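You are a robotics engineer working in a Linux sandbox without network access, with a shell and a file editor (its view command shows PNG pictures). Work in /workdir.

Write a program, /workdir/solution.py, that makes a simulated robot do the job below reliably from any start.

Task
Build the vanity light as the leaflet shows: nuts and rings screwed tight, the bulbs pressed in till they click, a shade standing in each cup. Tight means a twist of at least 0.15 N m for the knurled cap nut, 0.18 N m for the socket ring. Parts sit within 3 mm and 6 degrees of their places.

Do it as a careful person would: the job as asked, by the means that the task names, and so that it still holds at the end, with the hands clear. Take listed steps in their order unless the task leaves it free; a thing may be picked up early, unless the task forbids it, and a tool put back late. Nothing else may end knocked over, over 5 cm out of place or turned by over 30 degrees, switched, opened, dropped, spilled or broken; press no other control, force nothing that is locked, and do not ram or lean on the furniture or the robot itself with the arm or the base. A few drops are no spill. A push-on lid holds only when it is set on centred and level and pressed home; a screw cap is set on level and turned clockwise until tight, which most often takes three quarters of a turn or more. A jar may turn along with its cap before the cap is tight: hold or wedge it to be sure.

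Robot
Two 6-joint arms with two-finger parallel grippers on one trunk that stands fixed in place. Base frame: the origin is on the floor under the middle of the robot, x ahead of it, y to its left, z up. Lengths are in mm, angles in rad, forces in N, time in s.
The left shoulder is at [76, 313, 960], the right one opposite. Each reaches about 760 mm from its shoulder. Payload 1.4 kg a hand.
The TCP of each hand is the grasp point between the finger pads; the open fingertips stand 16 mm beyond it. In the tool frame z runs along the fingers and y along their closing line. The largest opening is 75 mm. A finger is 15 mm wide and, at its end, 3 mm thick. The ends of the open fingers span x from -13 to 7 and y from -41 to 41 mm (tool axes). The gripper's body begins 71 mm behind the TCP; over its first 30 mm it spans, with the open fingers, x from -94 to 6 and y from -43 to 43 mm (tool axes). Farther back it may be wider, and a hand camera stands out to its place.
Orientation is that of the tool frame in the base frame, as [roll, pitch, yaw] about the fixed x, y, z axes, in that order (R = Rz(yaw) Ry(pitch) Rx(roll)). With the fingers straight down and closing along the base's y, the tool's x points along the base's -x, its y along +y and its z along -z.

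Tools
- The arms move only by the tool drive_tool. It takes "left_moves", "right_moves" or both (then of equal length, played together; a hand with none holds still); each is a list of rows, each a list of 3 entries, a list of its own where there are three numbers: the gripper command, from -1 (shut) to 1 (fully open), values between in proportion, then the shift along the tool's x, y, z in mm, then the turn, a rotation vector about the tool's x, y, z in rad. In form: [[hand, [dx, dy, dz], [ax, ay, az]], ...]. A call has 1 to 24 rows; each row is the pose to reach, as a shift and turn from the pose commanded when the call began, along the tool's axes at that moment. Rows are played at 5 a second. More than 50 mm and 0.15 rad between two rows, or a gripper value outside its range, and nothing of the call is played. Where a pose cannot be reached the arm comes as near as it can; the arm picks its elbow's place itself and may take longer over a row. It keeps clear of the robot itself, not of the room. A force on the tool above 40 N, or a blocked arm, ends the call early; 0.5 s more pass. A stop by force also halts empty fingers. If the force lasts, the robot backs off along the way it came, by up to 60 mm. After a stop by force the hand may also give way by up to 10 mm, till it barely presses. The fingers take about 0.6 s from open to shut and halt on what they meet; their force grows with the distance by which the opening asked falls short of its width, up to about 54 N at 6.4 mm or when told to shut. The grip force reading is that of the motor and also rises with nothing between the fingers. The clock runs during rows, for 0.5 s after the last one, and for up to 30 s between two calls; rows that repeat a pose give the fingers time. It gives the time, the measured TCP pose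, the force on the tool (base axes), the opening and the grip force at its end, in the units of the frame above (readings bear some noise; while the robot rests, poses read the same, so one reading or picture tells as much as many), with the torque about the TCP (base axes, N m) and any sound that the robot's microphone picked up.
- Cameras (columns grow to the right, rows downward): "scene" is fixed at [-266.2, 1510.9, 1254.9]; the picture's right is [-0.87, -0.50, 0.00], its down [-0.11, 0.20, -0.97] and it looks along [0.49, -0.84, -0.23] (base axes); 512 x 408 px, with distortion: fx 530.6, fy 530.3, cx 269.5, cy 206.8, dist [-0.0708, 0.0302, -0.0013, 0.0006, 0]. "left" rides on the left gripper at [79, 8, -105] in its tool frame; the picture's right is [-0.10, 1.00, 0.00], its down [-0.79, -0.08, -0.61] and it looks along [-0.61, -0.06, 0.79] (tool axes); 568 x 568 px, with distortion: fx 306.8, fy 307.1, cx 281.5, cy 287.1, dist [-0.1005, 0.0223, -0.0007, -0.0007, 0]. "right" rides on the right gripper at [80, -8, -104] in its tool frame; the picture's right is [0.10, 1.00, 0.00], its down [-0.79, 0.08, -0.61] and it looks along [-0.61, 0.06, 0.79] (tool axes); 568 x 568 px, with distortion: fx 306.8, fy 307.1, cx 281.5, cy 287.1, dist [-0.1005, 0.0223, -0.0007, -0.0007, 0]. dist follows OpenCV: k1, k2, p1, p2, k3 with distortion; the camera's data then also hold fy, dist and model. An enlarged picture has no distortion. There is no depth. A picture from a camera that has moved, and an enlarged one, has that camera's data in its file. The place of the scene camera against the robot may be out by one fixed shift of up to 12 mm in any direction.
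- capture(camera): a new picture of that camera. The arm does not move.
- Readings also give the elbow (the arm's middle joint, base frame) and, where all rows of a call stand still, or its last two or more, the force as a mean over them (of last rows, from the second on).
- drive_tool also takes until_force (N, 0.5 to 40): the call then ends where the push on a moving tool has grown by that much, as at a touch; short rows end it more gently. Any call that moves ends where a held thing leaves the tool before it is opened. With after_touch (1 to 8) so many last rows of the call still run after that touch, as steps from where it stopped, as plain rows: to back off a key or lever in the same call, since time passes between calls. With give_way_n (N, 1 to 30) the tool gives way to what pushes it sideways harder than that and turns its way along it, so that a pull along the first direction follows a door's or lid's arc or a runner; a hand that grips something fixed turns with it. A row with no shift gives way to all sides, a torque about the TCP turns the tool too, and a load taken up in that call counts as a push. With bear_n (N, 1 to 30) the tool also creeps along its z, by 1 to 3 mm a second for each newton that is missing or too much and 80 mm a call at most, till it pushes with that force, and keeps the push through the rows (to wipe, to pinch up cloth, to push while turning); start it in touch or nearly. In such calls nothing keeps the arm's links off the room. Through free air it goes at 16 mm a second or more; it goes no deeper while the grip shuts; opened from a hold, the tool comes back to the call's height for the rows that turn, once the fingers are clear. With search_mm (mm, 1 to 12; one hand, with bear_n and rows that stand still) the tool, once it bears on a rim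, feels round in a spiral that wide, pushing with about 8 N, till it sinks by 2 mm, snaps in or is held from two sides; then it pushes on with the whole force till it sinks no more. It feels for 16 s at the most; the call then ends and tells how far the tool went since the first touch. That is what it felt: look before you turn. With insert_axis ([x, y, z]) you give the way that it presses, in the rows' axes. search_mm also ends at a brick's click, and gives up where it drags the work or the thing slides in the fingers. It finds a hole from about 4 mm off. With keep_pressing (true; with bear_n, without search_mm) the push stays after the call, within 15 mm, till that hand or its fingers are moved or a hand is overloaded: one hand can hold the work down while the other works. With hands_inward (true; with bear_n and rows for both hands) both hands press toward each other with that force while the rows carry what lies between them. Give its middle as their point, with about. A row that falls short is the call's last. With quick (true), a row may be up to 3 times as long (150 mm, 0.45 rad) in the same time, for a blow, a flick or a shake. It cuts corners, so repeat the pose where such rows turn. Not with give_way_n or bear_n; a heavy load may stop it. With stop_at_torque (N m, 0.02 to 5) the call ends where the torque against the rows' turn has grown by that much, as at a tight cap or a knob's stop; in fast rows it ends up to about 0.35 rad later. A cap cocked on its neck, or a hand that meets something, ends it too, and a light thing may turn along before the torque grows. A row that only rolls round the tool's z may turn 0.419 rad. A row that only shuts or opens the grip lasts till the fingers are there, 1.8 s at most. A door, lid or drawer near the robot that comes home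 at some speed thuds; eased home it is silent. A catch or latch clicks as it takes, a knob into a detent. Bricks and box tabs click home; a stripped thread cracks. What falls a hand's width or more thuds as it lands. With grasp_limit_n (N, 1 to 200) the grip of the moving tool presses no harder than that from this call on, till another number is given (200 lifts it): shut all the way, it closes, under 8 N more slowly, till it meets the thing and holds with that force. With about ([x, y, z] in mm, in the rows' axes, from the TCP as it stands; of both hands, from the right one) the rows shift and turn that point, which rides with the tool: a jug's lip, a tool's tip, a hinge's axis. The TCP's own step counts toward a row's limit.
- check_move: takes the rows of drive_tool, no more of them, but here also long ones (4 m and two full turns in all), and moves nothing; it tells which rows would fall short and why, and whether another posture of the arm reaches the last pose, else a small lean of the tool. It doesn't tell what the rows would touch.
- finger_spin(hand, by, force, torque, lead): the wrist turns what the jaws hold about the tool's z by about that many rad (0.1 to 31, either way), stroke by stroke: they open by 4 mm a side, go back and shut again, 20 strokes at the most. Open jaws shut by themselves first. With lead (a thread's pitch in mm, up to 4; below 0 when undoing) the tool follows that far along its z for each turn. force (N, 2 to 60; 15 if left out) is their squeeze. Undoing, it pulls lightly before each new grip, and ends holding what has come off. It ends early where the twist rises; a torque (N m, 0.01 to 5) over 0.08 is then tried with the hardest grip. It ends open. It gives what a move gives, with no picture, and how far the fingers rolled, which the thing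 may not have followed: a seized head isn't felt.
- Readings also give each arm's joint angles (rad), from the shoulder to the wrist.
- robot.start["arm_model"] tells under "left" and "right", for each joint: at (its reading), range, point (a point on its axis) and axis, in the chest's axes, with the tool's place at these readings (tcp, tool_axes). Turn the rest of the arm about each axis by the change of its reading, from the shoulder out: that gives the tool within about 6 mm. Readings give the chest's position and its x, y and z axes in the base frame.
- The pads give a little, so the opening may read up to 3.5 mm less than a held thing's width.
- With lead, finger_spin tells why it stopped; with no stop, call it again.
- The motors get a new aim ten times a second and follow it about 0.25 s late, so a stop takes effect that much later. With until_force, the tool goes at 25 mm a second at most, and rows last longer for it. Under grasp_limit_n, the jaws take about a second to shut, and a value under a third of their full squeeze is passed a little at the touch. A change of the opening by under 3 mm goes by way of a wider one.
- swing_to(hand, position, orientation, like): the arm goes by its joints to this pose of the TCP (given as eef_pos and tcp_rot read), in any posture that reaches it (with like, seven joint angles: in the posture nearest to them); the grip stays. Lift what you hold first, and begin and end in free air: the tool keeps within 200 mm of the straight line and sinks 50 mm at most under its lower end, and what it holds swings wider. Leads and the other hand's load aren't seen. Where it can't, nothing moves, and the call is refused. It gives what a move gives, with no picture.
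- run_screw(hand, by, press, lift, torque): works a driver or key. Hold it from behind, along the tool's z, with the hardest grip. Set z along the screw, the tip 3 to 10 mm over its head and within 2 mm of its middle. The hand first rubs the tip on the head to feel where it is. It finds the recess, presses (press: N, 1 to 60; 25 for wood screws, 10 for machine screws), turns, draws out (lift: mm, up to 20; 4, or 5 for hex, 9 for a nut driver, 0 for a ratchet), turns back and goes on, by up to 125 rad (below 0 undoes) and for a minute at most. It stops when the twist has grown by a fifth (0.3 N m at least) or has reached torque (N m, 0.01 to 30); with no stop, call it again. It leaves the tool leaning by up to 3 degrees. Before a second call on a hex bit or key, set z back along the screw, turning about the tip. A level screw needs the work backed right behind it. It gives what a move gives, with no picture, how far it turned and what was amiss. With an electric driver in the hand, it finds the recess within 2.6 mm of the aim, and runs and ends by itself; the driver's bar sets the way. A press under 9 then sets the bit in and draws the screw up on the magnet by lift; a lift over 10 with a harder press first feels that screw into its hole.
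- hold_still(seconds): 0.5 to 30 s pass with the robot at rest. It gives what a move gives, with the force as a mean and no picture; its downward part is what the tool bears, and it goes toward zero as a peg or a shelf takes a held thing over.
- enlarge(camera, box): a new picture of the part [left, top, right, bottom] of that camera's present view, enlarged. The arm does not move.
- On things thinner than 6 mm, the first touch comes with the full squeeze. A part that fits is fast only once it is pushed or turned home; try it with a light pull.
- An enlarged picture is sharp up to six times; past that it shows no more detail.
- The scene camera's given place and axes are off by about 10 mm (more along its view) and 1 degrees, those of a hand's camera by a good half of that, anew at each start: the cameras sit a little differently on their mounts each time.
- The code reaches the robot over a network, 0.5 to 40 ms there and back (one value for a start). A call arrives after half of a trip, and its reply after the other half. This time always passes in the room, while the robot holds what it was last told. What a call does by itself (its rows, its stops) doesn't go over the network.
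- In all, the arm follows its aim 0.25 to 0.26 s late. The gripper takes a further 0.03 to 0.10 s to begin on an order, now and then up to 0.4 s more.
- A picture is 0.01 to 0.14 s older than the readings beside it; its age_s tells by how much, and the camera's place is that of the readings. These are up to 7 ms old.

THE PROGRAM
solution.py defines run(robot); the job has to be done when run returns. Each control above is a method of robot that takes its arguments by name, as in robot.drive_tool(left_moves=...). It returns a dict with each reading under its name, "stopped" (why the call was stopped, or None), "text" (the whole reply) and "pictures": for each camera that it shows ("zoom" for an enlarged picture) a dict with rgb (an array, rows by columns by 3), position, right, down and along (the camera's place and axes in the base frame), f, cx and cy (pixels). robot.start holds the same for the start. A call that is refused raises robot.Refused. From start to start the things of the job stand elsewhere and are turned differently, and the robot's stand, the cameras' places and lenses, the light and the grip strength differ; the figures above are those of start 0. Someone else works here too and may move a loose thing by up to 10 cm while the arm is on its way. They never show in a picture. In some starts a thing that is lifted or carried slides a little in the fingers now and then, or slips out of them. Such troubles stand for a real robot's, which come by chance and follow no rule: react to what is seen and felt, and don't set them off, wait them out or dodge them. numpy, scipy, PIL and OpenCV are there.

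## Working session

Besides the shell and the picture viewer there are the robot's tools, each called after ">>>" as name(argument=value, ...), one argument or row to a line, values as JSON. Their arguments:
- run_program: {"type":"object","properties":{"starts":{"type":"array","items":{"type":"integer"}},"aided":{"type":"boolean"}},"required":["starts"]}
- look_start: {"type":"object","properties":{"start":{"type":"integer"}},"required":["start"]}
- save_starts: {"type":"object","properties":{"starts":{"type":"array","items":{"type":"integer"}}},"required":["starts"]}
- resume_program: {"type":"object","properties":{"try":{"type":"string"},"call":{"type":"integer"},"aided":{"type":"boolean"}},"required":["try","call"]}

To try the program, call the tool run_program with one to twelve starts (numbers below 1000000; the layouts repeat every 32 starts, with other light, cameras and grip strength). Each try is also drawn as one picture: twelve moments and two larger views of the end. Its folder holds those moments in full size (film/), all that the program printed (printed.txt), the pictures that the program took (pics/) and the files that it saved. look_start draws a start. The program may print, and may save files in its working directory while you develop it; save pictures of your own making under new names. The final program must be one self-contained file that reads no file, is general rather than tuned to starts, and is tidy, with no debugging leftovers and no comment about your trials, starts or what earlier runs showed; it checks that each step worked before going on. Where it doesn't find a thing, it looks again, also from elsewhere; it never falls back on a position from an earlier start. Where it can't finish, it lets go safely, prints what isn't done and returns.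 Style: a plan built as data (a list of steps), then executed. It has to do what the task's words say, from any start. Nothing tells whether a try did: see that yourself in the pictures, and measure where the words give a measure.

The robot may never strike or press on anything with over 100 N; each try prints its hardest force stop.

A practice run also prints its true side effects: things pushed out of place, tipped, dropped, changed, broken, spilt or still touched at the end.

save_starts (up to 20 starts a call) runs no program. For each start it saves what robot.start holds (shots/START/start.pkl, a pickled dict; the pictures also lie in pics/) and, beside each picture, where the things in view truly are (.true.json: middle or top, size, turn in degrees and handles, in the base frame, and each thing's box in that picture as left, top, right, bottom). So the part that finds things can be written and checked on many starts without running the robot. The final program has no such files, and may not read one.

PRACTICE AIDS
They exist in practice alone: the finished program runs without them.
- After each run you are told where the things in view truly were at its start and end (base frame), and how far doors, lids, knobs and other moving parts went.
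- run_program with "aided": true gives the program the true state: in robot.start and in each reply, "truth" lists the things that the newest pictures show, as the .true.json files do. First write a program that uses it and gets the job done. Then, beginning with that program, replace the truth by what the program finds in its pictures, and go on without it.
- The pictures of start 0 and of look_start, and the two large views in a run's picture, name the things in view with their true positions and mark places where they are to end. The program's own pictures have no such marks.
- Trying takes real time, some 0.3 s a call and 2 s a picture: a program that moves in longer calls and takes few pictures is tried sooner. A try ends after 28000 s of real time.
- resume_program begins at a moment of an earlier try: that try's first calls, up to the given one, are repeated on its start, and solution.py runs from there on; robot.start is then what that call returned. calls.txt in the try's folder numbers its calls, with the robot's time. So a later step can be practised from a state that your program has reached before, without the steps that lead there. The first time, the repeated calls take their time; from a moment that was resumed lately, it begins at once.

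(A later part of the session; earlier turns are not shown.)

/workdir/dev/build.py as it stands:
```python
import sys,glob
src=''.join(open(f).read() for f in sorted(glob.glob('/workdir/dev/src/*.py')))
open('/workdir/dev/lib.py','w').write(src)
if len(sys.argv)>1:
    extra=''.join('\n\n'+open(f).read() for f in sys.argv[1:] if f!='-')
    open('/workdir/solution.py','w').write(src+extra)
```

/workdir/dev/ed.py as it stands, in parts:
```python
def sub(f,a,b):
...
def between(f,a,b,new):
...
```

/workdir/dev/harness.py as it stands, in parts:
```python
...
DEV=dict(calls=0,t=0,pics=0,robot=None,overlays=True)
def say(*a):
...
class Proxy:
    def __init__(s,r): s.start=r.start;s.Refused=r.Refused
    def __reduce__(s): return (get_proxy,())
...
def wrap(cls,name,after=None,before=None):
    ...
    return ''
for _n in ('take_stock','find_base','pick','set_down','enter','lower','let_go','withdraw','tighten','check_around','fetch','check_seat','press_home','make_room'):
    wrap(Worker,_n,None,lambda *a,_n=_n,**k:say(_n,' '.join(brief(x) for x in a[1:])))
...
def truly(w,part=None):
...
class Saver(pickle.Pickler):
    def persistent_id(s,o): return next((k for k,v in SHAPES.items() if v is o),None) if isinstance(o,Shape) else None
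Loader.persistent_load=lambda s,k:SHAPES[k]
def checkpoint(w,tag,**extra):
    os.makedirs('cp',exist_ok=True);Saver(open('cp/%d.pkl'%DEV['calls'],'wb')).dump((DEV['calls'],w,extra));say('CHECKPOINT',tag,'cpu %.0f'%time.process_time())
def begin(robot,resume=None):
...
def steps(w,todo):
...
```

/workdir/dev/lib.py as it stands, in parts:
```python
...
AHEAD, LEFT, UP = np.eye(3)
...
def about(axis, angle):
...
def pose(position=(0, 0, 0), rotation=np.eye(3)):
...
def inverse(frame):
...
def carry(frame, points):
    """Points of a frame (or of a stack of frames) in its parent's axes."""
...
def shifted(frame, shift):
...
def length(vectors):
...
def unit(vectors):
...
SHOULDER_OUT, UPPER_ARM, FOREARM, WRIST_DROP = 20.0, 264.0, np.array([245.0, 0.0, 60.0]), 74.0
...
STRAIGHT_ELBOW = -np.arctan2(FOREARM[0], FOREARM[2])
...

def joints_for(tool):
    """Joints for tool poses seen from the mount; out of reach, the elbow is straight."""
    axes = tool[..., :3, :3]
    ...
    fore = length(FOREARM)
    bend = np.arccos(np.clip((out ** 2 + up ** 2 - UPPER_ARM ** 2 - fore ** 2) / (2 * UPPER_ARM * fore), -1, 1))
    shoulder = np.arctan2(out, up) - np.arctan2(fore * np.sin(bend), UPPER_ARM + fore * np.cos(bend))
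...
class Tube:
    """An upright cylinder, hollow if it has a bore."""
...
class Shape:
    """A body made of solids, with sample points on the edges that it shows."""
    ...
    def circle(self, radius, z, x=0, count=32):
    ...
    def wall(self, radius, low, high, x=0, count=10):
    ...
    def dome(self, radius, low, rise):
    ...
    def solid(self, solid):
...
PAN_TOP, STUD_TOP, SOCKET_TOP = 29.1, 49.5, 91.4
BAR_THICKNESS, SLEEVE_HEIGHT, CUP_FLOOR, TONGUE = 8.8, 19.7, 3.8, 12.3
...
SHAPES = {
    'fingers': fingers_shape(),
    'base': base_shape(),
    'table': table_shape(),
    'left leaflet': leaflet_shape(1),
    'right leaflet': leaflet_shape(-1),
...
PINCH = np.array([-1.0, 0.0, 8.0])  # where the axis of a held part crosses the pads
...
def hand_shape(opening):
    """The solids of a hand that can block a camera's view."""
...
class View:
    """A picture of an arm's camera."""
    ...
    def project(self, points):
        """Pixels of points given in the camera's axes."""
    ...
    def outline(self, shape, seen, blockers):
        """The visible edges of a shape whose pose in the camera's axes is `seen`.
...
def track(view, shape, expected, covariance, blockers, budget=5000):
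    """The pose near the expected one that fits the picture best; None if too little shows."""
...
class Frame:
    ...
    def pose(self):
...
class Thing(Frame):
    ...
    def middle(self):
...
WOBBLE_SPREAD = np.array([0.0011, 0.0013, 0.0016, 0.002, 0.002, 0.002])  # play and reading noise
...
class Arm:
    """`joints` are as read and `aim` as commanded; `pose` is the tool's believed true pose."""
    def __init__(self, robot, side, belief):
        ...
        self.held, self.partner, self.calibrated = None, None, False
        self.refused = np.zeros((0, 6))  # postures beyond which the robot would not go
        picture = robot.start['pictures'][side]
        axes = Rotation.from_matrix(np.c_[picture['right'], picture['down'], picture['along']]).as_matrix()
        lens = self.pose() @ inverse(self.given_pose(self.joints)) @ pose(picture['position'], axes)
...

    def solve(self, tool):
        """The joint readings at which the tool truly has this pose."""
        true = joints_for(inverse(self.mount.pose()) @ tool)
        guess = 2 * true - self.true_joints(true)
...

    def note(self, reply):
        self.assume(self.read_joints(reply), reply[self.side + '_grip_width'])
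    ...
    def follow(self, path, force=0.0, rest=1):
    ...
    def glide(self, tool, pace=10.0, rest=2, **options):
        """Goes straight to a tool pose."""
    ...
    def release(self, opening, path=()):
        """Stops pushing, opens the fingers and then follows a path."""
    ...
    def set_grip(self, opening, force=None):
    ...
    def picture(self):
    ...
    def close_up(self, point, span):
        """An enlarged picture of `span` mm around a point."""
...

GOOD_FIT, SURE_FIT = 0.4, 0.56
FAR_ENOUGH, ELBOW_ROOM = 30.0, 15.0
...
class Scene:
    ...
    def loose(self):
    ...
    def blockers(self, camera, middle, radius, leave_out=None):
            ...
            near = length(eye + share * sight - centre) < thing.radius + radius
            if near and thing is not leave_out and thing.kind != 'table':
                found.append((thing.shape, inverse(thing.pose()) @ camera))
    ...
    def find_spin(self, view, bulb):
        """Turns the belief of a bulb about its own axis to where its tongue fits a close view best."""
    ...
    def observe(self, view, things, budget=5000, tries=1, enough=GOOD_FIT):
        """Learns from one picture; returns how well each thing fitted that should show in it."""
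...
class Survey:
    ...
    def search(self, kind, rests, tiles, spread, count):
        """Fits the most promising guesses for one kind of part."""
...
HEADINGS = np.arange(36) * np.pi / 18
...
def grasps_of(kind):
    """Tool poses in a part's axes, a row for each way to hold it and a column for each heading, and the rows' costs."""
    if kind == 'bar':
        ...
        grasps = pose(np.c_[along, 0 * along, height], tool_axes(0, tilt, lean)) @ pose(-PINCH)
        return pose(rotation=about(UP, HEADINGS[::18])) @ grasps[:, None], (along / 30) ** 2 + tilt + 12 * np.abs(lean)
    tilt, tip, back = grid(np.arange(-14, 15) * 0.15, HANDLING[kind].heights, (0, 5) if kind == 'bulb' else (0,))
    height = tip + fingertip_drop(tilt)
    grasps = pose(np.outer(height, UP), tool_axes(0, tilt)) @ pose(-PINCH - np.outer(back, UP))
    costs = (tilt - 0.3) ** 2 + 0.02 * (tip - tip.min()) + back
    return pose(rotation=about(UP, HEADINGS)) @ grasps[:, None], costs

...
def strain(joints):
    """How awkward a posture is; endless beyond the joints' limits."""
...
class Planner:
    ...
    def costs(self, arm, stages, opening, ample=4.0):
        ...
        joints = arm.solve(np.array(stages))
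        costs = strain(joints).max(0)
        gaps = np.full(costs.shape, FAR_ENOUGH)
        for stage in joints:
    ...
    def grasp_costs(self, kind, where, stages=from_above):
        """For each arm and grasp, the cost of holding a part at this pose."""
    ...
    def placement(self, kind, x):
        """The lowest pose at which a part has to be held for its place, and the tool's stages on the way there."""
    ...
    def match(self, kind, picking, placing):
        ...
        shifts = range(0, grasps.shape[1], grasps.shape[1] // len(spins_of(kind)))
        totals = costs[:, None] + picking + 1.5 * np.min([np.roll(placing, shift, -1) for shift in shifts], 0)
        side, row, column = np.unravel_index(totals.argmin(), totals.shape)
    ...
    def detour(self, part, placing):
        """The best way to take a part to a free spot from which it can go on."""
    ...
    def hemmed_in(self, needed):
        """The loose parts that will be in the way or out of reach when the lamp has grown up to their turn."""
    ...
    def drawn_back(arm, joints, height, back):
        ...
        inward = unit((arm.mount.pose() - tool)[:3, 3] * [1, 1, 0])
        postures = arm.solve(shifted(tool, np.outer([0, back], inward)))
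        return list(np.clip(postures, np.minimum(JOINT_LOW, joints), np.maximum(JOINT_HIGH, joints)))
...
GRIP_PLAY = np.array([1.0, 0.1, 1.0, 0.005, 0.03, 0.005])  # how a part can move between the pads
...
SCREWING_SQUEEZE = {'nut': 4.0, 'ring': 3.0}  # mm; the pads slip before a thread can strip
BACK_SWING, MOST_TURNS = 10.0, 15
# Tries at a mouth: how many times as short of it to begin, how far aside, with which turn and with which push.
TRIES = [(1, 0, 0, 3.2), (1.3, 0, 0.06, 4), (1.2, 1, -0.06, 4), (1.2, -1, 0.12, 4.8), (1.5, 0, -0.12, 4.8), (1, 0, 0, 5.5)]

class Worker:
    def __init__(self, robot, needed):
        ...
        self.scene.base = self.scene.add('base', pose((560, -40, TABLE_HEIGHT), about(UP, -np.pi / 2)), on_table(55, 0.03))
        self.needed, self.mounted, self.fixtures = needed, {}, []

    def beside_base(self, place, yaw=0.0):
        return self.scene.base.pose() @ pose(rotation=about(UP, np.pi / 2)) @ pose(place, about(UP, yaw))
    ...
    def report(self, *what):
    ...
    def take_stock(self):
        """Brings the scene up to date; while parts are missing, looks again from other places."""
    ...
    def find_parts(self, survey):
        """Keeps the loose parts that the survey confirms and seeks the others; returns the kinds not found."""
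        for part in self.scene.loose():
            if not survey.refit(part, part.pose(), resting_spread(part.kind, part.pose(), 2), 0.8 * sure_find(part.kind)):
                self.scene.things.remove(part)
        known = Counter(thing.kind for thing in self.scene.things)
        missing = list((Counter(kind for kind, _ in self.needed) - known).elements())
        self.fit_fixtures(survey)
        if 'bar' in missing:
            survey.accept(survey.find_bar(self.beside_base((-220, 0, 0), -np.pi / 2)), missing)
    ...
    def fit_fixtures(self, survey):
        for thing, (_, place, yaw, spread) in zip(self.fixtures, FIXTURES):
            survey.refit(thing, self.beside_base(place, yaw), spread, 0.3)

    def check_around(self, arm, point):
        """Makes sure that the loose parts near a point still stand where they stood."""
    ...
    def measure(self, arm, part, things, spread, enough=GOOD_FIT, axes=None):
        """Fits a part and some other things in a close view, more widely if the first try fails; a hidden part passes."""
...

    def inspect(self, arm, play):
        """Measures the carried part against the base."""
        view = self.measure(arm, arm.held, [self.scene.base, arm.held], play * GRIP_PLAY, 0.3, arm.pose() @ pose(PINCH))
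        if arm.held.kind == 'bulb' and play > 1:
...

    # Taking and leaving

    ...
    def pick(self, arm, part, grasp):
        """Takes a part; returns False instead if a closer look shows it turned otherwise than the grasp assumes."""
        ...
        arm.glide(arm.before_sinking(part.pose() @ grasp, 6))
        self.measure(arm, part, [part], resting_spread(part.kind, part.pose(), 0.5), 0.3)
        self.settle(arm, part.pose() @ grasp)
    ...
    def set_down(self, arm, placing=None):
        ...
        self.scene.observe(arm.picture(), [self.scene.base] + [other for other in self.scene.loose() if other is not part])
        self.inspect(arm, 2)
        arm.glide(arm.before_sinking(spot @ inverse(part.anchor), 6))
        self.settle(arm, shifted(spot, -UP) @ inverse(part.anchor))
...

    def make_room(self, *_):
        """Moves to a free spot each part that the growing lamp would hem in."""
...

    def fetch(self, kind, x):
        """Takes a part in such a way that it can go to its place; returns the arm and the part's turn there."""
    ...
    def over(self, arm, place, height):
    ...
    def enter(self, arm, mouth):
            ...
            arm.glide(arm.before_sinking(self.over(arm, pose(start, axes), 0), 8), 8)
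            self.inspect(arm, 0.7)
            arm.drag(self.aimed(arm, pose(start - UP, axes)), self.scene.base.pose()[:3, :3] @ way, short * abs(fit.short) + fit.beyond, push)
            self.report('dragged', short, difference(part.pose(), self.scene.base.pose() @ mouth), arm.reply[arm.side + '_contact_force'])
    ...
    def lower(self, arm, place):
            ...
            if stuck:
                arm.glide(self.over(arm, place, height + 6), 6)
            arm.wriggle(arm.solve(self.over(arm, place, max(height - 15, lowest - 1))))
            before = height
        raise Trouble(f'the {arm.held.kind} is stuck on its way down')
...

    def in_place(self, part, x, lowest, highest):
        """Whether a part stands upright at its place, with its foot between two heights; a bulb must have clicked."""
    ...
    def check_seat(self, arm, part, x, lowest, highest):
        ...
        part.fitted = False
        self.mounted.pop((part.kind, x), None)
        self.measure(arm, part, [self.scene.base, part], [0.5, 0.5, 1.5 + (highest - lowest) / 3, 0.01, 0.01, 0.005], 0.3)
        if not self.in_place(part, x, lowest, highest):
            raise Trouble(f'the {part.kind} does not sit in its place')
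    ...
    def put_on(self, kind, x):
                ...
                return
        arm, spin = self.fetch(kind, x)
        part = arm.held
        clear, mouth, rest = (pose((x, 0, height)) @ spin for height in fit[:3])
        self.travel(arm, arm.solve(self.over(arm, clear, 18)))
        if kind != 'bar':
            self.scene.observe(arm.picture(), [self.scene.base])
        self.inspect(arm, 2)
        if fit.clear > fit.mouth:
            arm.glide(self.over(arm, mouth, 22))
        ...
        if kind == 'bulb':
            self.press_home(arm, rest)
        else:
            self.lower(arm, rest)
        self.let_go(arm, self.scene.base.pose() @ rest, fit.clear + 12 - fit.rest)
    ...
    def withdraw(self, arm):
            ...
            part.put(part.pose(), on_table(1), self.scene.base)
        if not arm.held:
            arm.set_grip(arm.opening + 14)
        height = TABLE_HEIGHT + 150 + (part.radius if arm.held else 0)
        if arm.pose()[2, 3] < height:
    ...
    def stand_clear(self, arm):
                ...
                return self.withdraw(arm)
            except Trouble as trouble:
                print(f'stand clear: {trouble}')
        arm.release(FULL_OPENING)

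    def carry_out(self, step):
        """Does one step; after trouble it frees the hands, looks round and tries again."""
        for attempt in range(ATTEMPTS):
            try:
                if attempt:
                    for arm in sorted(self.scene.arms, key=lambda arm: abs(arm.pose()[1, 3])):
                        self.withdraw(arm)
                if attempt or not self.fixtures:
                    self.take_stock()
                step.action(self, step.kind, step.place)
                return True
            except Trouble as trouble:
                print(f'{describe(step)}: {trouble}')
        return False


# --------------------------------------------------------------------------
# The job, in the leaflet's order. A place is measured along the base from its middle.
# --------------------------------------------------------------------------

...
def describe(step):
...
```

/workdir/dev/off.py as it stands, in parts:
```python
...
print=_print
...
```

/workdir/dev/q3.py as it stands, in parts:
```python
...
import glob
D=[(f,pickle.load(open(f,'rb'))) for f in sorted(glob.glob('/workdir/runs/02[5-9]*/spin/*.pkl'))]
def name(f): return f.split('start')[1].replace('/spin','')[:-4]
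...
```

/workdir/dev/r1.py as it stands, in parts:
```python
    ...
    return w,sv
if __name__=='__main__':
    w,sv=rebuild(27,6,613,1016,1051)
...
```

```bash
cd /workdir; python3 dev/ov.py 29/10:96,98 29/14:421 size=560 cols=3;  W=200 dev/lg 29 14 415 429 | grep -v " see " | tail -16; W=200 dev/lg 29 14 446 460 | grep -v " see " | tail -22
```

```text
no 29/14:421 421
 416 952.8 mv l 6 at [632 82 867] asked [-120 228 -737 496 -42 -32] err [0 1 2 0 -2 -2] [-0.8 0 -1.5] lag [-5 18 -22 12 -9 -9] F [-8.5 2.7 -0.6] w 28.40
 418 952.8 enter left 
 419 956.5 mv l 13 at [623 83 850] asked [-2 -133 475 -608 -3 9] err [-1 7 -2 17 0 5] [-3.1 0.6 -6.3] lag [-4 -35 14 -36 -11 6] F [6.7 -2.0 -2.6] w 28.40
 422 965.5 >> dragged 1 [2.49 1.9 -9.45 -3.37 -8.22 0.43] [-4.4 1.7 6.1] 
 423 968.4 >> righted [1.01 0.71 -10.28 -0.02 0.04 -0.46] 
 424 968.4 >> entered [0.95 0.79 -10.19 0.28 0.67 -0.47] [0.91 -0.4 -0.04] TRUE [-1 110] foot 81 tilt 7 yaw 2 BEL [1 110.7] 81.2
 424 968.4 lower left 
 424 968.4 >> lowered 0 [0.81 0.94 42.51] TRUE [-1 110] foot 81 tilt 7 yaw 2 BEL [1 110.7] 81.2
 425 971.4 >> lowered 0 [1.67 -0.32 37.03] TRUE [-1 110] foot 75 tilt 8 yaw 2 BEL [1.4 109.4] 75.7
 426 974.3 >> lowered 0 [1.78 -0.26 35.82] TRUE [0 110] foot 75 tilt 8 yaw 2 BEL [1.5 109.5] 74.5
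 427 976.0 mv l 3 at [633 82 839] asked [-1 -11 -17 44 4 3] err [-1 5 -4 -7 1 4] [1.5 -1.1 -0.4] lag [-4 -33 -16 19 10 7] F [2.1 0.4 -3.9] w 28.40
 428 978.9 >> lowered 0 [1.78 -0.42 35.28] TRUE [0 110] foot 75 tilt 8 yaw 2 BEL [1.4 109.3] 74.0
 429 980.8 mv l 3 at [633 82 838] asked [-0 -11 -18 45 1 3] err [1 4 3 -16 2 5] [1.8 -0.2 -0.7] lag [-1 -32 -23 28 9 6] F [2.0 -0.6 -4.3] w 28.40
 446 1021.1 TROUBLE in lower the sleeve is stuck on its way down
 446 1021.1 PRINT put on the sleeve at -110 mm: the sleeve is stuck on its way down
 446 1021.1 withdraw left
 447 1023.5 mv l 7 at [632 84 905] asked [1 -114 -118 233 -1 -1] err [3 4 -2 8 -2 -1] [-0.4 2 -2.7] lag [1 -32 -18 4 -9 -10] F [0.0 0.1 -3.6] w 28.40
 447 1023.5 set_down left
 448 1028.6 mv l 11 at [441 -120 775] asked [-500 103 339 -433 114 104] err [-4 3 17 7 -2 4] [-7.3 4.2 -8.9] lag [-0 16 -5 -25 13 7] F [0.4 0.4 1.1] w 28.40
 451 1030.7 mv l 3 at [449 -124 763] asked [5 54 -29 -65 1 -2] err [0 -2 1 11 -1 -5] [-1.2 1.9 -1.2] lag [4 21 -21 -29 12 -6] F [-3.8 3.8 2.0] w 28.40
 453 1035.5 mv l 3 at [447 -126 759] asked [0 14 0 0 0 0] err [-0 -4 1 -1 -2 1] [-0.1 -0.9 2 ] lag [0 24 -5 -2 2 -1] F [-0.9 0.7 1.4] w 28.40
 454 1036.5 let_go left 40.0
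 456 1039.3 mv l 4 at [450 -127 802] asked [3 -100 -2 102 -2 -2] err [2 -0 -4 -5 -2 -2] [2.2 -1.4 2.6] lag [3 -27 -15 20 -9 -9] F [0.6 0.0 -3.1] w 45.80
 457 1044.5 mv l 22 at [300 450 1024] asked [1412 -809 16 1527 -212 -667] err [-1 -7 -10 6 -0 -5] [0.4 0.1 4.3] lag [5 -20 -9 9 -11 -6] F [2.5 0.2 -1.5] w 45.80
 457 1044.5 withdraw right
 458 1045.5 grip r (59.7,) 59.60 0.20
 458 1045.5 take_stock 
 459 1049.5 mv l 15 at [444 26 1012] asked [-1178 505 -545 -275 155 667] err [-2 -11 7 4 -2 1] [-3.1 0.4 2.2] lag [-2 32 -26 -19 13 10] F [-5.4 5.2 -2.9] w 74.60
```

View /workdir/view/m.png

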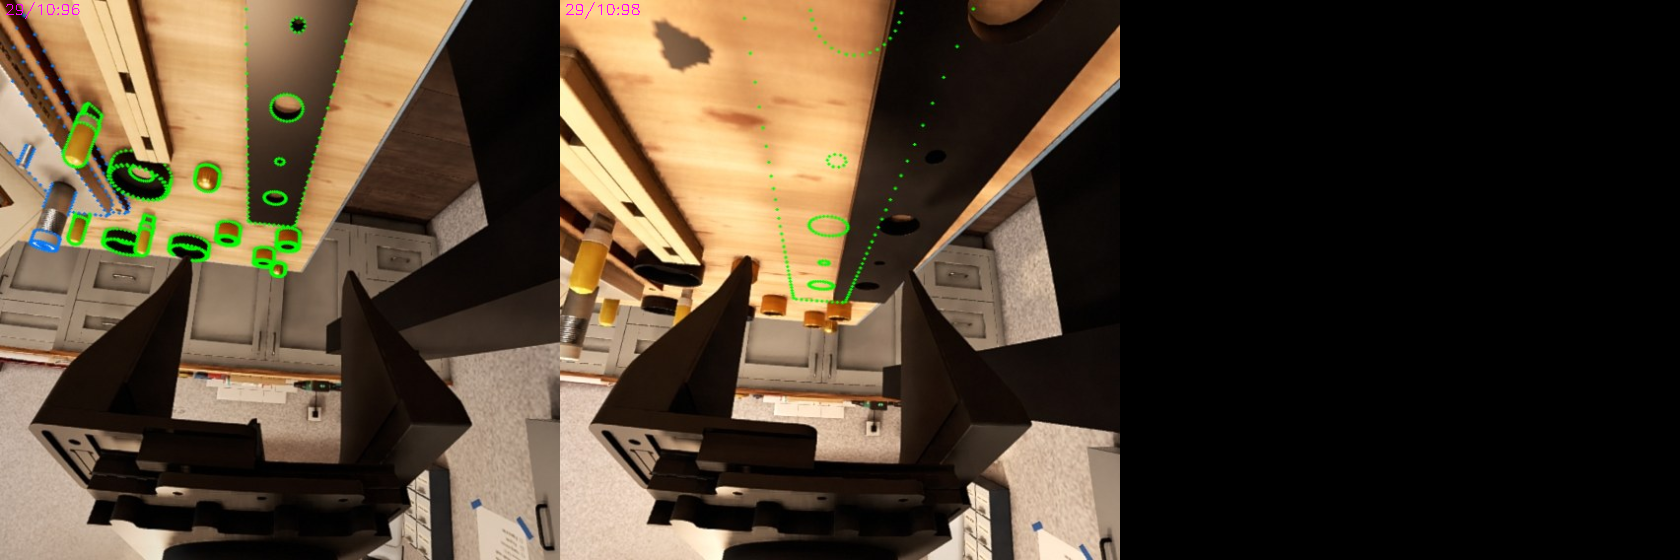

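```bash
cd /workdir; sed -n 1,120p dev/src/b_shapes.py; cat dev/ed.py
```

```text
# --------------------------------------------------------------------------
# Shapes: solids for clearance and for what hides what, edges for the cameras
# --------------------------------------------------------------------------

SKIN = 0.4  # an edge point is not hidden by the solid that it lies on
CIRCLE = about(UP, np.linspace(0, 2 * np.pi, 32, endpoint=False))[:, :2, 0]


class Tube:
    """An upright cylinder, hollow if it has a bore."""

    def __init__(self, radius, low, high, bore=-np.inf, at=(0, 0)):
        self.radius, self.low, self.high, self.bore, self.at = radius, low, high, bore, np.array(at)
        self.corners = np.array([(*spoke, z) for spoke in radius * CIRCLE[::2] + at for z in (low, high)])

    def distance(self, points):
        radial = length(points[..., :2] - self.at)
        side = np.maximum(radial - self.radius, self.bore - radial)
        end = np.maximum(points[..., 2] - self.high, self.low - points[..., 2])
        return np.hypot(np.maximum(side, 0), np.maximum(end, 0)) + np.minimum(np.maximum(side, end), 0)

    def hides(self, points, eye):
        sight = eye - points + 1e-9
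        ends = (np.array([[self.low + SKIN], [self.high - SKIN]]) - points[:, 2]) / sight[:, 2]
        enter, leave = np.maximum(ends.min(0), 0), np.minimum(ends.max(0), 1)
        start, way = points[:, :2] - self.at, sight[:, :2]
        nearest = np.clip(-(start * way).sum(1) / (way * way).sum(1), enter, leave)
        radial = length(start + np.array([enter, leave, nearest])[..., None] * way)
        return (enter < leave) & (radial[2] < self.radius - SKIN) & (radial.max(0) > self.bore + SKIN)


class Hull:
    """The convex solid around some corners."""

    def __init__(self, corners):
        planes = np.unique(ConvexHull(corners).equations.round(5) + 0.0, axis=0)
        self.normals, self.offsets, self.corners = planes[:, :3], planes[:, 3], np.array(corners)

    def distance(self, points):
        outside = points @ self.normals.T + self.offsets
        return length(np.maximum(outside, 0)) + np.minimum(outside.max(-1), 0)

    def hides(self, points, eye):
        closing = (eye - points) @ self.normals.T + 1e-9
        crossing = -(points @ self.normals.T + self.offsets + SKIN) / closing
        return np.where(closing < 0, crossing, 0).max(1).clip(0) < np.where(closing > 0, crossing, 1).min(1).clip(None, 1)


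def corners_of(low, high):
    return np.stack(np.meshgrid(*zip(low, high), indexing='ij'), -1).reshape(8, 3).astype(float)


class Shape:
    """A body made of solids, with sample points on the edges that it shows."""

    def __init__(self):
        self.solids = []
        self.points = np.zeros((0, 3))
        self.tangents = np.zeros((0, 3))
        self.walls = np.zeros((0, 4))  # points on the axes of round walls, and their radii
        self.domes = []

    def edge(self, points, tangents):
        self.points = np.vstack([self.points, points])
        self.tangents = np.vstack([self.tangents, np.broadcast_to(tangents, points.shape)])
        return self

    def line(self, start, end, count):
        way = np.subtract(end, start, dtype=float)
        return self.edge(start + np.outer((np.arange(count) + 0.5) / count, way), unit(way))

    def circle(self, radius, z, x=0, count=32):
        spokes = about(UP, (np.arange(count) + 0.5) * 2 * np.pi / count)
        return self.edge(spokes[..., 0] * radius + [x, 0, z], spokes[..., 1])

    def wall(self, radius, low, high, x=0, count=10):
        heights = low + (high - low) * (np.arange(count) + 0.5) / count
        self.walls = np.vstack([self.walls, [(x, 0, z, radius) for z in heights]])
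        return self

    def dome(self, radius, low, rise):
        self.domes.append((low * UP, np.array([radius, radius, rise])))
        return self.solid(Tube(radius * 0.7, low - 1, low + rise * 0.72))

    def solid(self, solid):
        self.solids.append(solid)
        return self

    def tube(self, radius, bore, height):
        self.circle(radius, height).circle(bore, height).circle(radius, 0).wall(radius, 0, height)
        return self.solid(Tube(radius, 0, height, bore))

    def box(self, half_x, half_y, low, high, counts):
        corners = corners_of((-half_x, -half_y, low), (half_x, half_y, high))
        for step, count in zip((4, 2, 1), counts):
            for i in range(8):
                if not i & step:
                    self.line(corners[i], corners[i + step], count)
        return self.solid(Hull(corners))

    def edges(self, eye):
        """Points and tangents of the edges and outlines, as seen from the eye."""
        centres, radius = self.walls[:, :3], self.walls[:, 3:]
        sight = eye - centres
        half_angle = np.arccos(np.minimum(radius[:, 0] / length(sight[:, :2]), 1))
        points, tangents = [self.points], [self.tangents]
        for side in (1, -1):
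            angle = np.arctan2(sight[:, 1], sight[:, 0]) + side * half_angle
            points.append(centres + radius * np.c_[np.cos(angle), np.sin(angle), 0 * angle])
            tangents.append(0 * centres + UP)
        for centre, radii in self.domes:
            sight = (eye - centre) / radii
            first = unit(np.cross(sight, UP))
            spokes = CIRCLE @ [first, unit(np.cross(sight, first))]
            rim = sight / (sight @ sight) + spokes * np.sqrt(max(1 - 1 / (sight @ sight), 0))
            points.append((centre + rim * radii)[rim[:, 2] > 0])
            tangents.append(unit(np.cross(sight, spokes) * radii)[rim[:, 2] > 0])
        return np.vstack(points), np.vstack(tangents)
def sub(f,a,b):
    f=f if '/' in f else __import__('glob').glob(f'/workdir/dev/src/{f}_*.py')[0]
    s=open(f).read();assert s.count(a)==1,(f,a,s.count(a));open(f,'w').write(s.replace(a,b))
def between(f,a,b,new):
    f=f if '/' in f else __import__('glob').glob(f'/workdir/dev/src/{f}_*.py')[0]
    s=open(f).read();assert s.count(a)==1,(f,a,s.count(a));i=s.index(a);j=s.index(b,i+len(a)) if b else len(s);open(f,'w').write(s[:i]+new+s[j:])
```

```bash
cd /workdir/dev; cat > q8.py <<'E'
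from off import *
import glob
D=[(f,pickle.load(open(f,'rb'))) for f in sorted(glob.glob('/workdir/runs/02[5-9]*/spin/*.pkl'))]
def name(f): return f.split('runs/0')[1].replace('_start','/').replace('/spin','')[:-4]
body=Shape().solid(Tube(7.8, TONGUE, 45.9)).circle(7.93, TONGUE, count=20).circle(7.7, 21, count=20).wall(7.93, TONGUE, 21, count=6).wall(7.64, 21, 45.9).dome(7.64, 45.9, 7.4)
P=[]
for f,d in D:
    v=View(d['pic'],None);T=d['seen']@pose(rotation=about(UP,-np.radians(d['err'])))
    hands=[(hand_shape(d['opening']),d['hand'])]
    fit=track(v,SHAPES['bulb'],T,np.diag([0.3,0.3,0.3,0.01,0.01,0.0001])**2,hands,200)
    if fit is None or (v.outline(SHAPES['bulb'],fit.pose,hands).points[:,2]<TONGUE-1).sum()<18: continue
    P.append((name(f),d['pic'],d['held'],fit.pose,d['seen'],d['err'],hands,fit.quality))
pickle.dump([p[:6]+(p[6][0][1],p[7]) for p in P],open('q8.pkl','wb'));print(len(P))
E
python3 q8.py
cat > q9.py <<'E'
from off import *
P=pickle.load(open('q8.pkl','rb'))
def edges(eye,a=6.35,b=2.3,r=0.6,z0=0.15):
    sx,sy=np.sign(eye[:2]);t=(np.arange(12)+0.5)/12
    flat=unit(eye*[1,1,0]);side=np.cross(UP,flat)
    A=np.array([-sx*(a-r),sy*(b-r),0]);B=np.array([sx*(a-r),sy*(b-r),0]);C=np.array([sx*(a-r),-sy*(b-r),0])
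    pts=[];tan=[];w=[]
    zs=np.outer(z0+1+t*8,UP)
    for c,o in ((A,C),(C,A)):
        pts.append(c+zs+r*side*np.sign((c-o)@side));tan.append(0*zs+UP);w.append(np.ones(12))
    pts.append(B+zs+r*unit(np.array([sx,sy,0])));tan.append(0*zs+UP);w.append(np.ones(12)*INNER)
    for c,n in ((A,12),(C,4)):
        way=unit(c-B);nn=unit(np.cross(way,eye));nn*=-np.sign(nn[2])
        tt=(np.arange(n)+0.5)/n
        if eye[2]<0: return None
        pts.append(B+np.outer(tt,c-B)+(z0+r)*UP+r*nn);tan.append(np.zeros((n,3))+way);w.append(np.ones(n)*BOT*min(1,length(np.cross(way,unit(eye)))*1.5))
    return np.vstack(pts),np.vstack(tan),np.concatenate(w)
def scores(v,T,angles,blur,soft,**k):
    im=cv2.GaussianBlur(v.rgb.astype(np.float32),(0,0),blur)
    out=[];mm=v.focal[0]/length(T[:3,3])
    shifts=np.array([(x,y) for x in np.linspace(-.3,.3,5) for y in np.linspace(-.4,.4,7)])*mm
    for a in angles:
        S=T@pose(rotation=about(UP,a));e=edges(inverse(S)[:3,3],**k)
        if e is None: return None
        p,t,w=e;px=v.project(carry(S,p));n=unit(v.project(carry(S,p+t))-px)[:,::-1]*[-1,1]
        q=px+shifts[:,None]
        g=length(cv2.remap(im,np.float32(q+n),None,1)-cv2.remap(im,np.float32(q-n),None,1))
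        out.append(((g/(g+soft))@w/w.sum()).max())
    return np.array(out)
angles=np.radians(np.arange(-90,90,1.5))
def test(show=False,blur=1.2,soft=15,**k):
    es=[]
    for nm,pic,held,T,seen,err,hand,q in P:
        if not held: continue
        v=View(pic,None);s=scores(v,T,angles,blur,soft,**k)
        if s is None: continue
        e=np.degrees(angles[s.argmax()]);eye=inverse(T)[:3,3];es.append(e)
        if show: print('%12s az%4d el%3d e%5.1f best %.2f second %.2f  at0 %.2f'%(nm,(np.degrees(np.arctan2(eye[0],eye[1]))+90)%180-90,np.degrees(np.arcsin(eye[2]/length(eye))),e,s.max(),s[np.abs(np.degrees(angles)-e)>12].max(),s[58:63].max()))
    es=np.abs(es);return len(es),'median %.1f >3:%d >5:%d >10:%d'%(np.median(es),(es>3).sum(),(es>5).sum(),(es>10).sum())
if __name__=='__main__':
  for INNER in (0,0.5,1):
    for BOT in (1,2):
        for r in (0.3,0.8):
            print(INNER,BOT,r,test(r=r))
E
python3 q9.py
```

```text
98
0 1 0.3 (64, 'median 1.5 >3:29 >5:12 >10:5')
0 1 0.8 (64, 'median 4.5 >3:52 >5:31 >10:7')
0 2 0.3 (64, 'median 1.5 >3:25 >5:12 >10:5')
0 2 0.8 (64, 'median 4.5 >3:49 >5:21 >10:7')
0.5 1 0.3 (64, 'median 1.5 >3:21 >5:7 >10:2')
0.5 1 0.8 (64, 'median 3.0 >3:48 >5:12 >10:5')
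0.5 2 0.3 (64, 'median 1.5 >3:20 >5:5 >10:1')
0.5 2 0.8 (64, 'median 3.0 >3:45 >5:9 >10:4')
1 1 0.3 (64, 'median 1.5 >3:22 >5:11 >10:5')
1 1 0.8 (64, 'median 3.0 >3:44 >5:13 >10:8')
1 2 0.3 (64, 'median 1.5 >3:22 >5:6 >10:2')
1 2 0.8 (64, 'median 3.0 >3:40 >5:9 >10:4')
```

```bash
cd /workdir/dev; cat > q10.py <<'E'
import q9
from q9 import *
def cost(p):
    q9.INNER=p['inner'];q9.BOT=p['bot'];es=[]
    for nm,pic,held,T,seen,err,hand,q in P[::1]:
        if not held: continue
        v=VS[nm];an=np.radians(np.arange(-21,22,1.5))
        s=scores(v,T,an,p['blur'],p['soft'],a=p['a'],b=p['b'],r=p['r'],z0=p['z0'])
        if s is not None: es.append(abs(np.degrees(an[s.argmax()])))
    es=np.array(es);return np.mean(np.minimum(es,8)**2)**.5
VS={p[0]:View(p[1],None) for p in P}
p=dict(inner=0.5,bot=2,blur=1.2,soft=15,a=6.35,b=2.3,r=0.3,z0=0.15)
st=dict(inner=0.25,bot=1,blur=0.4,soft=7,a=0.1,b=0.15,r=0.15,z0=0.2)
best=cost(p);print(best)
for it in range(2):
    for k in p:
        for sg in (1,-1):
            ok=False
            while True:
                q=dict(p);q[k]+=sg*st[k]
                if q[k]<0 and k!='z0': break
                c=cost(q)
                if c<best-0.01: best,p,ok=c,q,True
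                else: break
            if ok: break
    print(best,p,flush=True)
q9.INNER=p['inner'];q9.BOT=p['bot']
print(test(False,p['blur'],p['soft'],a=p['a'],b=p['b'],r=p['r'],z0=p['z0']))
E
time python3 q10.py
```

```text
2.7421763710600384
2.6376184807511494 {'inner': 0.25, 'bot': 2, 'blur': 1.2, 'soft': 22, 'a': 6.35, 'b': 2.3, 'r': 0.15, 'z0': 0.15}
2.556395167027195 {'inner': 0.5, 'bot': 2, 'blur': 1.2, 'soft': 29, 'a': 6.35, 'b': 2.3, 'r': 0.15, 'z0': 0.15}
(64, 'median 1.5 >3:17 >5:5 >10:2')
real	0m46.969s
user	0m39.675s
sys	0m5.395s
```

```bash
cd /workdir; python3 - <<'E'
import re,glob,collections,numpy as np
R=collections.defaultdict(list)
for f in glob.glob('runs/029_start*/log.txt'):
    step='-';ctx=''
    for l in open(f,errors='ignore'):
        w=l.split()
        if len(w)<3: continue
        if w[2]=='STEP': step=' '.join(w[4:8]) 
        if w[2] in('take_stock','pick','enter','check_seat','check_around','set_down','fetch'): ctx=w[2]
        if w[2]=='see' and ctx in('pick','enter','check_seat'):
            m=re.search(r'bas(-?[\d.]+)',l)
            if m: R[step,ctx,w[4]].append(float(m.group(1)))
for k in sorted(R):
    v=np.array(R[k]);print(k,len(v),np.percentile(v,[0,10,50]).round(2),'<0.4: %d'%(v<0.4).sum())
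E
```

```text
('put on the bar', 'check_seat', 'wide') 8 [0.53 0.54 0.62] <0.4: 0
('put on the bar', 'enter', 'wide') 9 [0.53 0.59 0.68] <0.4: 0
('put on the bulb', 'check_seat', 'zoom') 15 [0.42 0.47 0.57] <0.4: 0
('put on the bulb', 'enter', 'zoom') 43 [0.22 0.33 0.46] <0.4: 10
('put on the bulb', 'pick', 'wide') 1 [0.5 0.5 0.5] <0.4: 0
('put on the bulb', 'pick', 'zoom') 2 [0.3  0.36 0.6 ] <0.4: 1
('put on the cup', 'check_seat', 'zoom') 18 [0.52 0.57 0.64] <0.4: 0
('put on the cup', 'enter', 'zoom') 25 [0.43 0.49 0.61] <0.4: 0
('put on the nut', 'check_seat', 'zoom') 15 [0.44 0.53 0.63] <0.4: 0
('put on the nut', 'enter', 'zoom') 33 [0.44 0.47 0.57] <0.4: 0
('put on the ring', 'check_seat', 'zoom') 17 [0.44 0.49 0.61] <0.4: 0
('put on the ring', 'enter', 'zoom') 18 [0.44 0.49 0.6 ] <0.4: 0
('put on the shade', 'enter', 'zoom') 7 [0.49 0.55 0.63] <0.4: 0
('put on the sleeve', 'check_seat', 'zoom') 21 [0.52 0.53 0.61] <0.4: 0
('put on the sleeve', 'enter', 'zoom') 27 [0.43 0.51 0.63] <0.4: 0
('screw tight the nut', 'check_seat', 'zoom') 32 [0.01 0.49 0.6 ] <0.4: 2
('screw tight the ring', 'check_seat', 'zoom') 44 [0.42 0.45 0.54] <0.4: 0
```

```bash
cd /workdir; python3 - <<'E'
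import re,glob,collections,numpy as np
R=collections.defaultdict(list)
for f in glob.glob('runs/029_start*/log.txt'):
    step='-';ctx=''
    for l in open(f,errors='ignore'):
        w=l.split()
        if len(w)<3: continue
        if w[2]=='STEP': step=' '.join(w[4:8]) 
        if w[2] in('take_stock','pick','enter','check_seat','check_around','set_down','fetch'): ctx=w[2]
        if w[2]=='see' and ctx in('check_around',):
            m=re.search(r'bas(-?[\d.]+)',l)
            if m and (len(w)==6 or w[4]=='zoom'): R[step,ctx,w[4]].append(float(m.group(1)))
for k in sorted(R):
    v=np.array(R[k]);print(k,len(v),np.percentile(v,[0,10,50]).round(2),'<0.4: %d'%(v<0.4).sum())
E
```

```text
('make room', 'check_around', 'zoom') 1 [0.64 0.64 0.64] <0.4: 0
('put on the bulb', 'check_around', 'wide') 15 [0.43 0.52 0.62] <0.4: 0
('put on the bulb', 'check_around', 'zoom') 24 [0.15 0.28 0.41] <0.4: 10
('put on the cup', 'check_around', 'wide') 18 [0.62 0.66 0.7 ] <0.4: 0
('put on the cup', 'check_around', 'zoom') 23 [0.35 0.43 0.61] <0.4: 2
('put on the nut', 'check_around', 'wide') 16 [0.37 0.46 0.58] <0.4: 1
('put on the nut', 'check_around', 'zoom') 26 [0.35 0.43 0.57] <0.4: 1
('put on the ring', 'check_around', 'wide') 17 [0.52 0.59 0.72] <0.4: 0
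('put on the ring', 'check_around', 'zoom') 28 [0.3  0.44 0.54] <0.4: 2
('put on the shade', 'check_around', 'wide') 14 [0.42 0.48 0.61] <0.4: 0
('put on the shade', 'check_around', 'zoom') 6 [0.39 0.4  0.55] <0.4: 1
('put on the sleeve', 'check_around', 'wide') 22 [0.51 0.58 0.68] <0.4: 0
('put on the sleeve', 'check_around', 'zoom') 33 [0.2  0.44 0.57] <0.4: 1
```

```bash
cd /workdir/dev; cp -r src src_v5; cat > _e.py <<'E'
from ed import *
# A: reach limit
sub('a','''def joints_for(tool):
    """Joints for tool poses seen from the mount; out of reach, the elbow is straight."""''','''def joints_for(tool, least_bend=0.0):
    """Joints for tool poses seen from the mount; the tool falls short where the elbow would have to be straighter."""''')
sub('a','''(2 * UPPER_ARM * fore), -1, 1))''','''(2 * UPPER_ARM * fore), -1, np.cos(least_bend)))''')
sub('e','''    def solve(self, tool):''','''    def solve(self, tool, least_bend=0.0):''')
sub('e','joints_for(inverse(self.mount.pose()) @ tool)','joints_for(inverse(self.mount.pose()) @ tool, least_bend)')
sub('h','arm.solve(shifted(tool, np.outer([0, back], inward)))','arm.solve(shifted(tool, np.outer([0, back], inward)), min(joints[2] - STRAIGHT_ELBOW, 0.4))')
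# B: doubt
sub('e','''    def note(self, reply):''','''    def doubt(self):
        """Allows for the arm being farther from where it is believed than is usual."""
        wobble = slice(self.block.stop - 6, self.block.stop)
        self.belief.covariance[wobble, wobble] += np.diag(4 * WOBBLE_SPREAD) ** 2

    def note(self, reply):''')
sub('i','''    def check_around(self, arm, point):''','''    def sight_base(self, arm):
        """Calibrates an arm on the base in its present posture; returns the picture."""
        view, base = arm.picture(), self.scene.base
        if self.scene.observe(view, [base], tries=3, enough=FAIR_FIT).get(base, 1) < FAIR_FIT:
            arm.doubt()
            self.scene.observe(view, [base], 10000, 12)
        return view

    def check_around(self, arm, point):''')
sub('f','GOOD_FIT, SURE_FIT = 0.4, 0.56','FAIR_FIT, GOOD_FIT, SURE_FIT = 0.3, 0.4, 0.56')
sub('i','''        if kind != 'bar':
            self.scene.observe(arm.picture(), [self.scene.base])
        self.inspect(arm, 2)
''','''        self.sight_base(arm)
        self.inspect(arm, 2, True)
''')
sub('i','''        self.mounted.pop((part.kind, x), None)
''','''        self.mounted.pop((part.kind, x), None)
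        self.sight_base(arm)
''')
# C: table hides
sub('f',"""            if near and thing is not leave_out and thing.kind != 'table':""","""            if near and thing is not leave_out and (thing is not self.table or eye[2] < thing.pose()[2, 3] + 5):""")
# D: mishaps
sub('e',"""        self.refused = np.zeros((0, 6))  # postures beyond which the robot would not go
""","""        self.refused = np.zeros((0, 6))  # postures beyond which the robot would not go
        self.mishaps = np.zeros((0, 6))  # postures in which the present step went wrong
""")
sub('h',"""        costs = strain(joints).max(0)
""","""        mishaps = np.exp(-(length(joints[..., None, :] - arm.mishaps) / 0.35) ** 2).sum(-1)
        costs = (strain(joints) + np.minimum(1.2 * mishaps ** 2, 6)).max(0)
""")
between('i','''    def carry_out(self, step):''',None,'''    def carry_out(self, step):
        """Does one step; after trouble it frees the hands, looks round and tries again, if possible in another way."""
        for arm in self.scene.arms:
            arm.mishaps = arm.mishaps[:0]
        for attempt in range(ATTEMPTS):
            try:
                if attempt:
                    for arm in sorted(self.scene.arms, key=lambda arm: abs(arm.pose()[1, 3])):
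                        self.withdraw(arm)
                if attempt or not self.fixtures:
                    self.take_stock()
                step.action(self, step.kind, step.place)
                return True
            except self.troubles as trouble:
                print(f'{describe(step)}: {trouble}')
                for arm in self.scene.arms:
                    arm.mishaps = np.vstack([arm.mishaps, arm.joints])
        return False
''')
sub('i',"""        self.needed, self.mounted, self.fixtures = needed, {}, []
""","""        self.needed, self.mounted, self.fixtures = needed, {}, []
        self.troubles = (Trouble, robot.Refused, np.linalg.LinAlgError)
""")
sub('i',"""            except Trouble as trouble:
                print(f'stand clear""","""            except self.troubles as trouble:
                print(f'stand clear""")
sub('i',"""        if not arm.held:
            arm.set_grip(arm.opening + 14)
""","""        if not arm.held and arm.grip < arm.opening - 1:
            arm.release(arm.opening + 12)
""")
# E: bulbs
sub('h',"""        return pose(rotation=about(UP, HEADINGS[::18])) @ grasps[:, None], (along / 30) ** 2 + tilt + 12 * np.abs(lean)
""","""        return pose(rotation=about(UP, HEADINGS[::18])) @ grasps[:, None], np.c_[(along / 30) ** 2 + tilt + 12 * np.abs(lean)]
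""")
sub('h',"""    costs = (tilt - 0.3) ** 2 + 0.02 * (tip - tip.min()) + back
""","""    costs = np.c_[(tilt - 0.3) ** 2 + 0.02 * (tip - tip.min()) + back]
    if kind == 'bulb':  # the turn of its tongue shows best from a corner
        costs = costs + 1.5 * np.cos(2 * HEADINGS) ** 4
""")
sub('h',"a column for each heading, and the rows' costs.","a column for each heading, and their costs.")
sub('h','totals = costs[:, None] + picking','totals = costs + picking')
between('i','    def inspect(self, arm, play):','    # Taking and leaving','''    def inspect(self, arm, play, spin_too=False):
        """Measures the carried part against the base."""
        view = self.measure(arm, arm.held, [self.scene.base, arm.held], play * GRIP_PLAY, FAIR_FIT, arm.pose() @ pose(PINCH))
        if spin_too and arm.held.kind == 'bulb':
            self.scene.find_spin(view, arm.held)

''')
sub('i',"""            self.inspect(arm, 2)
            cost, spin =""","""            self.inspect(arm, 2, True)
            cost, spin =""")
sub('i',"""                self.inspect(arm, 0.7)
                self.report('entered'""","""                self.inspect(arm, [0.7, 0.7, 0.7, 0.7, 1.5, 0.7])
                self.report('entered'""")
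sub('i','play * GRIP_PLAY','GRIP_PLAY * play')
sub('i',"""                arm.glide(self.over(arm, place, height + 6), 6)
""","""                arm.glide(self.over(arm, place, height + 6), 6)
                self.inspect(arm, 2)
""")
sub('i',"""    def in_place(self, part, x""","""    def straighten(self, arm):
        \"\"\"Turns a seated bulb with a light grip against both sides of its slot and back, which leaves it in the middle.\"\"\"
        axis = pose(arm.held.pose()[:3, 3])
        turns = pose(rotation=about(UP, SLOT_PLAY * np.array([0, 0.5, 1, 1, 0.5, 0, -0.5, -1, -1, -0.5, 0])))
        with suppress(Slip):
            arm.set_grip(0, 9)
            arm.follow(arm.solve(axis @ turns @ inverse(axis) @ arm.pose()))

    def in_place(self, part, x""")
sub('i',"""            self.press_home(arm, rest)
""","""            self.press_home(arm, rest)
            self.straighten(arm)
""")
sub('i',"BACK_SWING, MOST_TURNS = 10.0, 15\n","BACK_SWING, MOST_TURNS = 10.0, 15\nSLOT_PLAY = 0.13  # rad that a bulb can turn to either side in its socket\n")
# I: parts lying on the lamp
between('i','    def make_room(self, *_):','    def fetch(','''    def move_aside(self, part):
        """Takes a part to a free spot, if it can be taken."""
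        placing = self.planner.grasp_costs(part.kind, *self.planner.placement(part.kind, dict(self.needed)[part.kind]))
        for _ in range(2):
            cost, arm, grasp = self.planner.detour(part, placing)
            self.report('detour', cost, part)
            if np.isfinite(cost) and self.pick(arm, part, grasp):
                self.inspect(arm, 2, True)
                return self.set_down(arm, placing)

    def make_room(self, *_):
        """Moves aside each part that the growing lamp would hem in."""
        for part in self.planner.hemmed_in([key for key in self.needed if key not in self.mounted]):
            self.move_aside(part)

''')
sub('i',"""        arm, spin = self.fetch(kind, x)
        part = arm.held
""","""        for part in self.scene.loose():
            offset = self.offset(part, pose((x, 0, PAN_TOP)))
            if offset[2] > 0 and length(offset[:2]) < 30 + part.radius:
                self.move_aside(part)
        arm, spin = self.fetch(kind, x)
        part = arm.held
""")
sub('i',"0.5), 0.3)","0.5), FAIR_FIT)")
sub('i',"0.005], 0.3)","0.005], FAIR_FIT)")
sub('i',"yaw), spread, 0.3)","yaw), spread, FAIR_FIT)")
sub('./harness.py',"s.start=r.start;s.Refused=r.Refused","s.start=r.start;s.Refused=r.Refused")
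sub('./harness.py',"""    os.makedirs('cp',exist_ok=True);Saver""","""    os.makedirs('cp',exist_ok=True);Saver""")
sub('./harness.py',"""    def persistent_id(s,o): return next""","""    def persistent_id(s,o): return 'REFUSED' if o is getattr(DEV['robot'],'Refused',0) else next""")
sub('./harness.py',"Loader.persistent_load=lambda s,k:SHAPES[k]","Loader.persistent_load=lambda s,k:getattr(DEV['robot'],'Refused',KeyError) if k=='REFUSED' else SHAPES[k]")
sub('./harness.py',"'press_home','make_room')","'press_home','make_room','move_aside','straighten')")
E
python3 _e.py; cat > x10.py <<'E'
ATTEMPTS=3
def peek(w,arm,tag):
    arm.close_up(arm.held.middle(),100);say('  PEEK',tag,truly(w))
wrap(Worker,'straighten',lambda r,m,w,arm:peek(w,arm,'after'),lambda w,arm:peek(w,arm,'before'))
@guarded
def run(robot):
    w,_=begin(robot)
    w.take_stock()
    for i,off in zip((18,19,20),(0.1,-0.1,0)):
        _ph=Worker.press_home
        def ph(w,arm,place): _ph(w,arm,place@pose(rotation=about(UP,off)))
        Worker.press_home=ph
        ok=steps(w,[i]);Worker.press_home=_ph
    for arm in w.scene.arms: w.stand_clear(arm)
    print('END',ok,DEV['t'],'cpu %.0f'%time.process_time())
E
python3 build.py harness.py x10.py; python3 -c "import lib"; grep -n "mishaps\|troubles" off.py harness.py
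```

```text
Traceback (most recent call last):
  File "/workdir/dev/_e.py", line 48, in <module>
    between('i','''    def carry_out(self, step):''',None,'''    def carry_out(self, step):
    ~~~~~~~^^^^^^^^^^^^^^^^^^^^^^^^^^^^^^^^^^^^^^^^^^^^^^^^^^^^^^^^^^^^^^^^^^^^^^^^^^^^^^^^
  File "/workdir/dev/ed.py", line 6, in between
    s=open(f).read();assert s.count(a)==1,(f,a,s.count(a));i=s.index(a);j=s.index(b,i+len(a)) if b else len(s);open(f,'w').write(s[:i]+new+s[j:])
                            ^^^^^^^^^^^^^
AssertionError: ('/workdir/dev/src/i_skills.py', '    def carry_out(self, step):', 0)
```

```bash
cd /workdir/dev; wc -l src/*.py src_v5/i*; tail -5 src/i_skills.py; grep -n "def carry_out" src/*.py src_v5/*.py
```

```text
   174 src/a_geometry.py
   255 src/b_shapes.py
   154 src/c_vision.py
    98 src/d_belief.py
   294 src/e_arm.py
   122 src/f_scene.py
   224 src/g_survey.py
   277 src/h_planning.py
   412 src/i_skills.py
    75 src/j_plan.py
   404 src_v5/i_skills.py
  2489 total
                if arm.twist() - idle > TIGHT_TWIST:
                    return True
        except Slip:
            pass
        return False
src/j_plan.py:28:    def carry_out(self, step):
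src_v5/j_plan.py:28:    def carry_out(self, step):
```

```bash
cd /workdir/dev; rm -r src; cp -r src_v5 src; python3 - <<'E'
s=open('_e.py').read()
s=s.replace("between('i','''    def carry_out(self, step):''',None,","between('j','''    def carry_out(self, step):''','\\n\\n# -----',")
s=s.replace('''sub('i',"""            except Trouble as trouble:''','''sub('j',"""            except Trouble as trouble:''')
s=s.replace('''sub('i',"""        if not arm.held:
            arm.set_grip''','''sub('j',"""        if not arm.held:
            arm.set_grip''')
open('_e.py','w').write(s)
E
python3 _e.py; python3 build.py harness.py x10.py; python3 -c "import lib"; sed -n 26,56p src/j_plan.py; python3 p6.py 2>&1 | tail -3
```

```text
        arm.release(FULL_OPENING)

    def carry_out(self, step):
        """Does one step; after trouble it frees the hands, looks round and tries again, if possible in another way."""
        for arm in self.scene.arms:
            arm.mishaps = arm.mishaps[:0]
        for attempt in range(ATTEMPTS):
            try:
                if attempt:
                    for arm in sorted(self.scene.arms, key=lambda arm: abs(arm.pose()[1, 3])):
                        self.withdraw(arm)
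                if attempt or not self.fixtures:
                    self.take_stock()
                step.action(self, step.kind, step.place)
                return True
            except self.troubles as trouble:
                print(f'{describe(step)}: {trouble}')
                for arm in self.scene.arms:
                    arm.mishaps = np.vstack([arm.mishaps, arm.joints])
        return False


# --------------------------------------------------------------------------
# The job, in the leaflet's order. A place is measured along the base from its middle.
# --------------------------------------------------------------------------

Step = namedtuple('Step', 'action kind place')

LAMPS = (0.0, -110.0, 110.0)
ATTEMPTS = 5
PLAN = [
  File "libh", line 1548, in stroke
  File "libh", line 1423, in costs
AttributeError: 'Arm' object has no attribute 'mishaps'
```

```bash
cd /workdir/dev; cat >> harness.py <<'E'
Arm.mishaps=np.zeros((0,6));Worker.troubles=(Trouble,)
E
python3 build.py harness.py x10.py; python3 p6.py 2>&1 | tail -6
```

```text
[ 0.33  1.16 -0.99 -0.52  0.39  0.85] 0.34155091763144696 [585.21 -89.62 841.15] [ 24.38]
[ 0.33  1.15 -1.   -0.5   0.39  0.85] 0.3268520616533337 [583.59 -90.19 850.46] [ 30.]
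[ 0.33  1.13 -1.   -0.48  0.39  0.85] 0.3268636511236487 [581.23 -91.02 859.48] [ 30.]
[ 0.33  1.11 -1.   -0.46  0.39  0.85] 0.3268770654082367 [578.74 -91.9  868.36] [ 30.]
[ 0.33  1.09 -1.   -0.44  0.39  0.85] 0.32689222920676175 [576.13 -92.82 877.09] [ 30.]
[ 0.33  1.08 -1.   -0.42  0.39  0.85] 0.3269090647231949 [573.41 -93.78 885.67] [ 30.]
```

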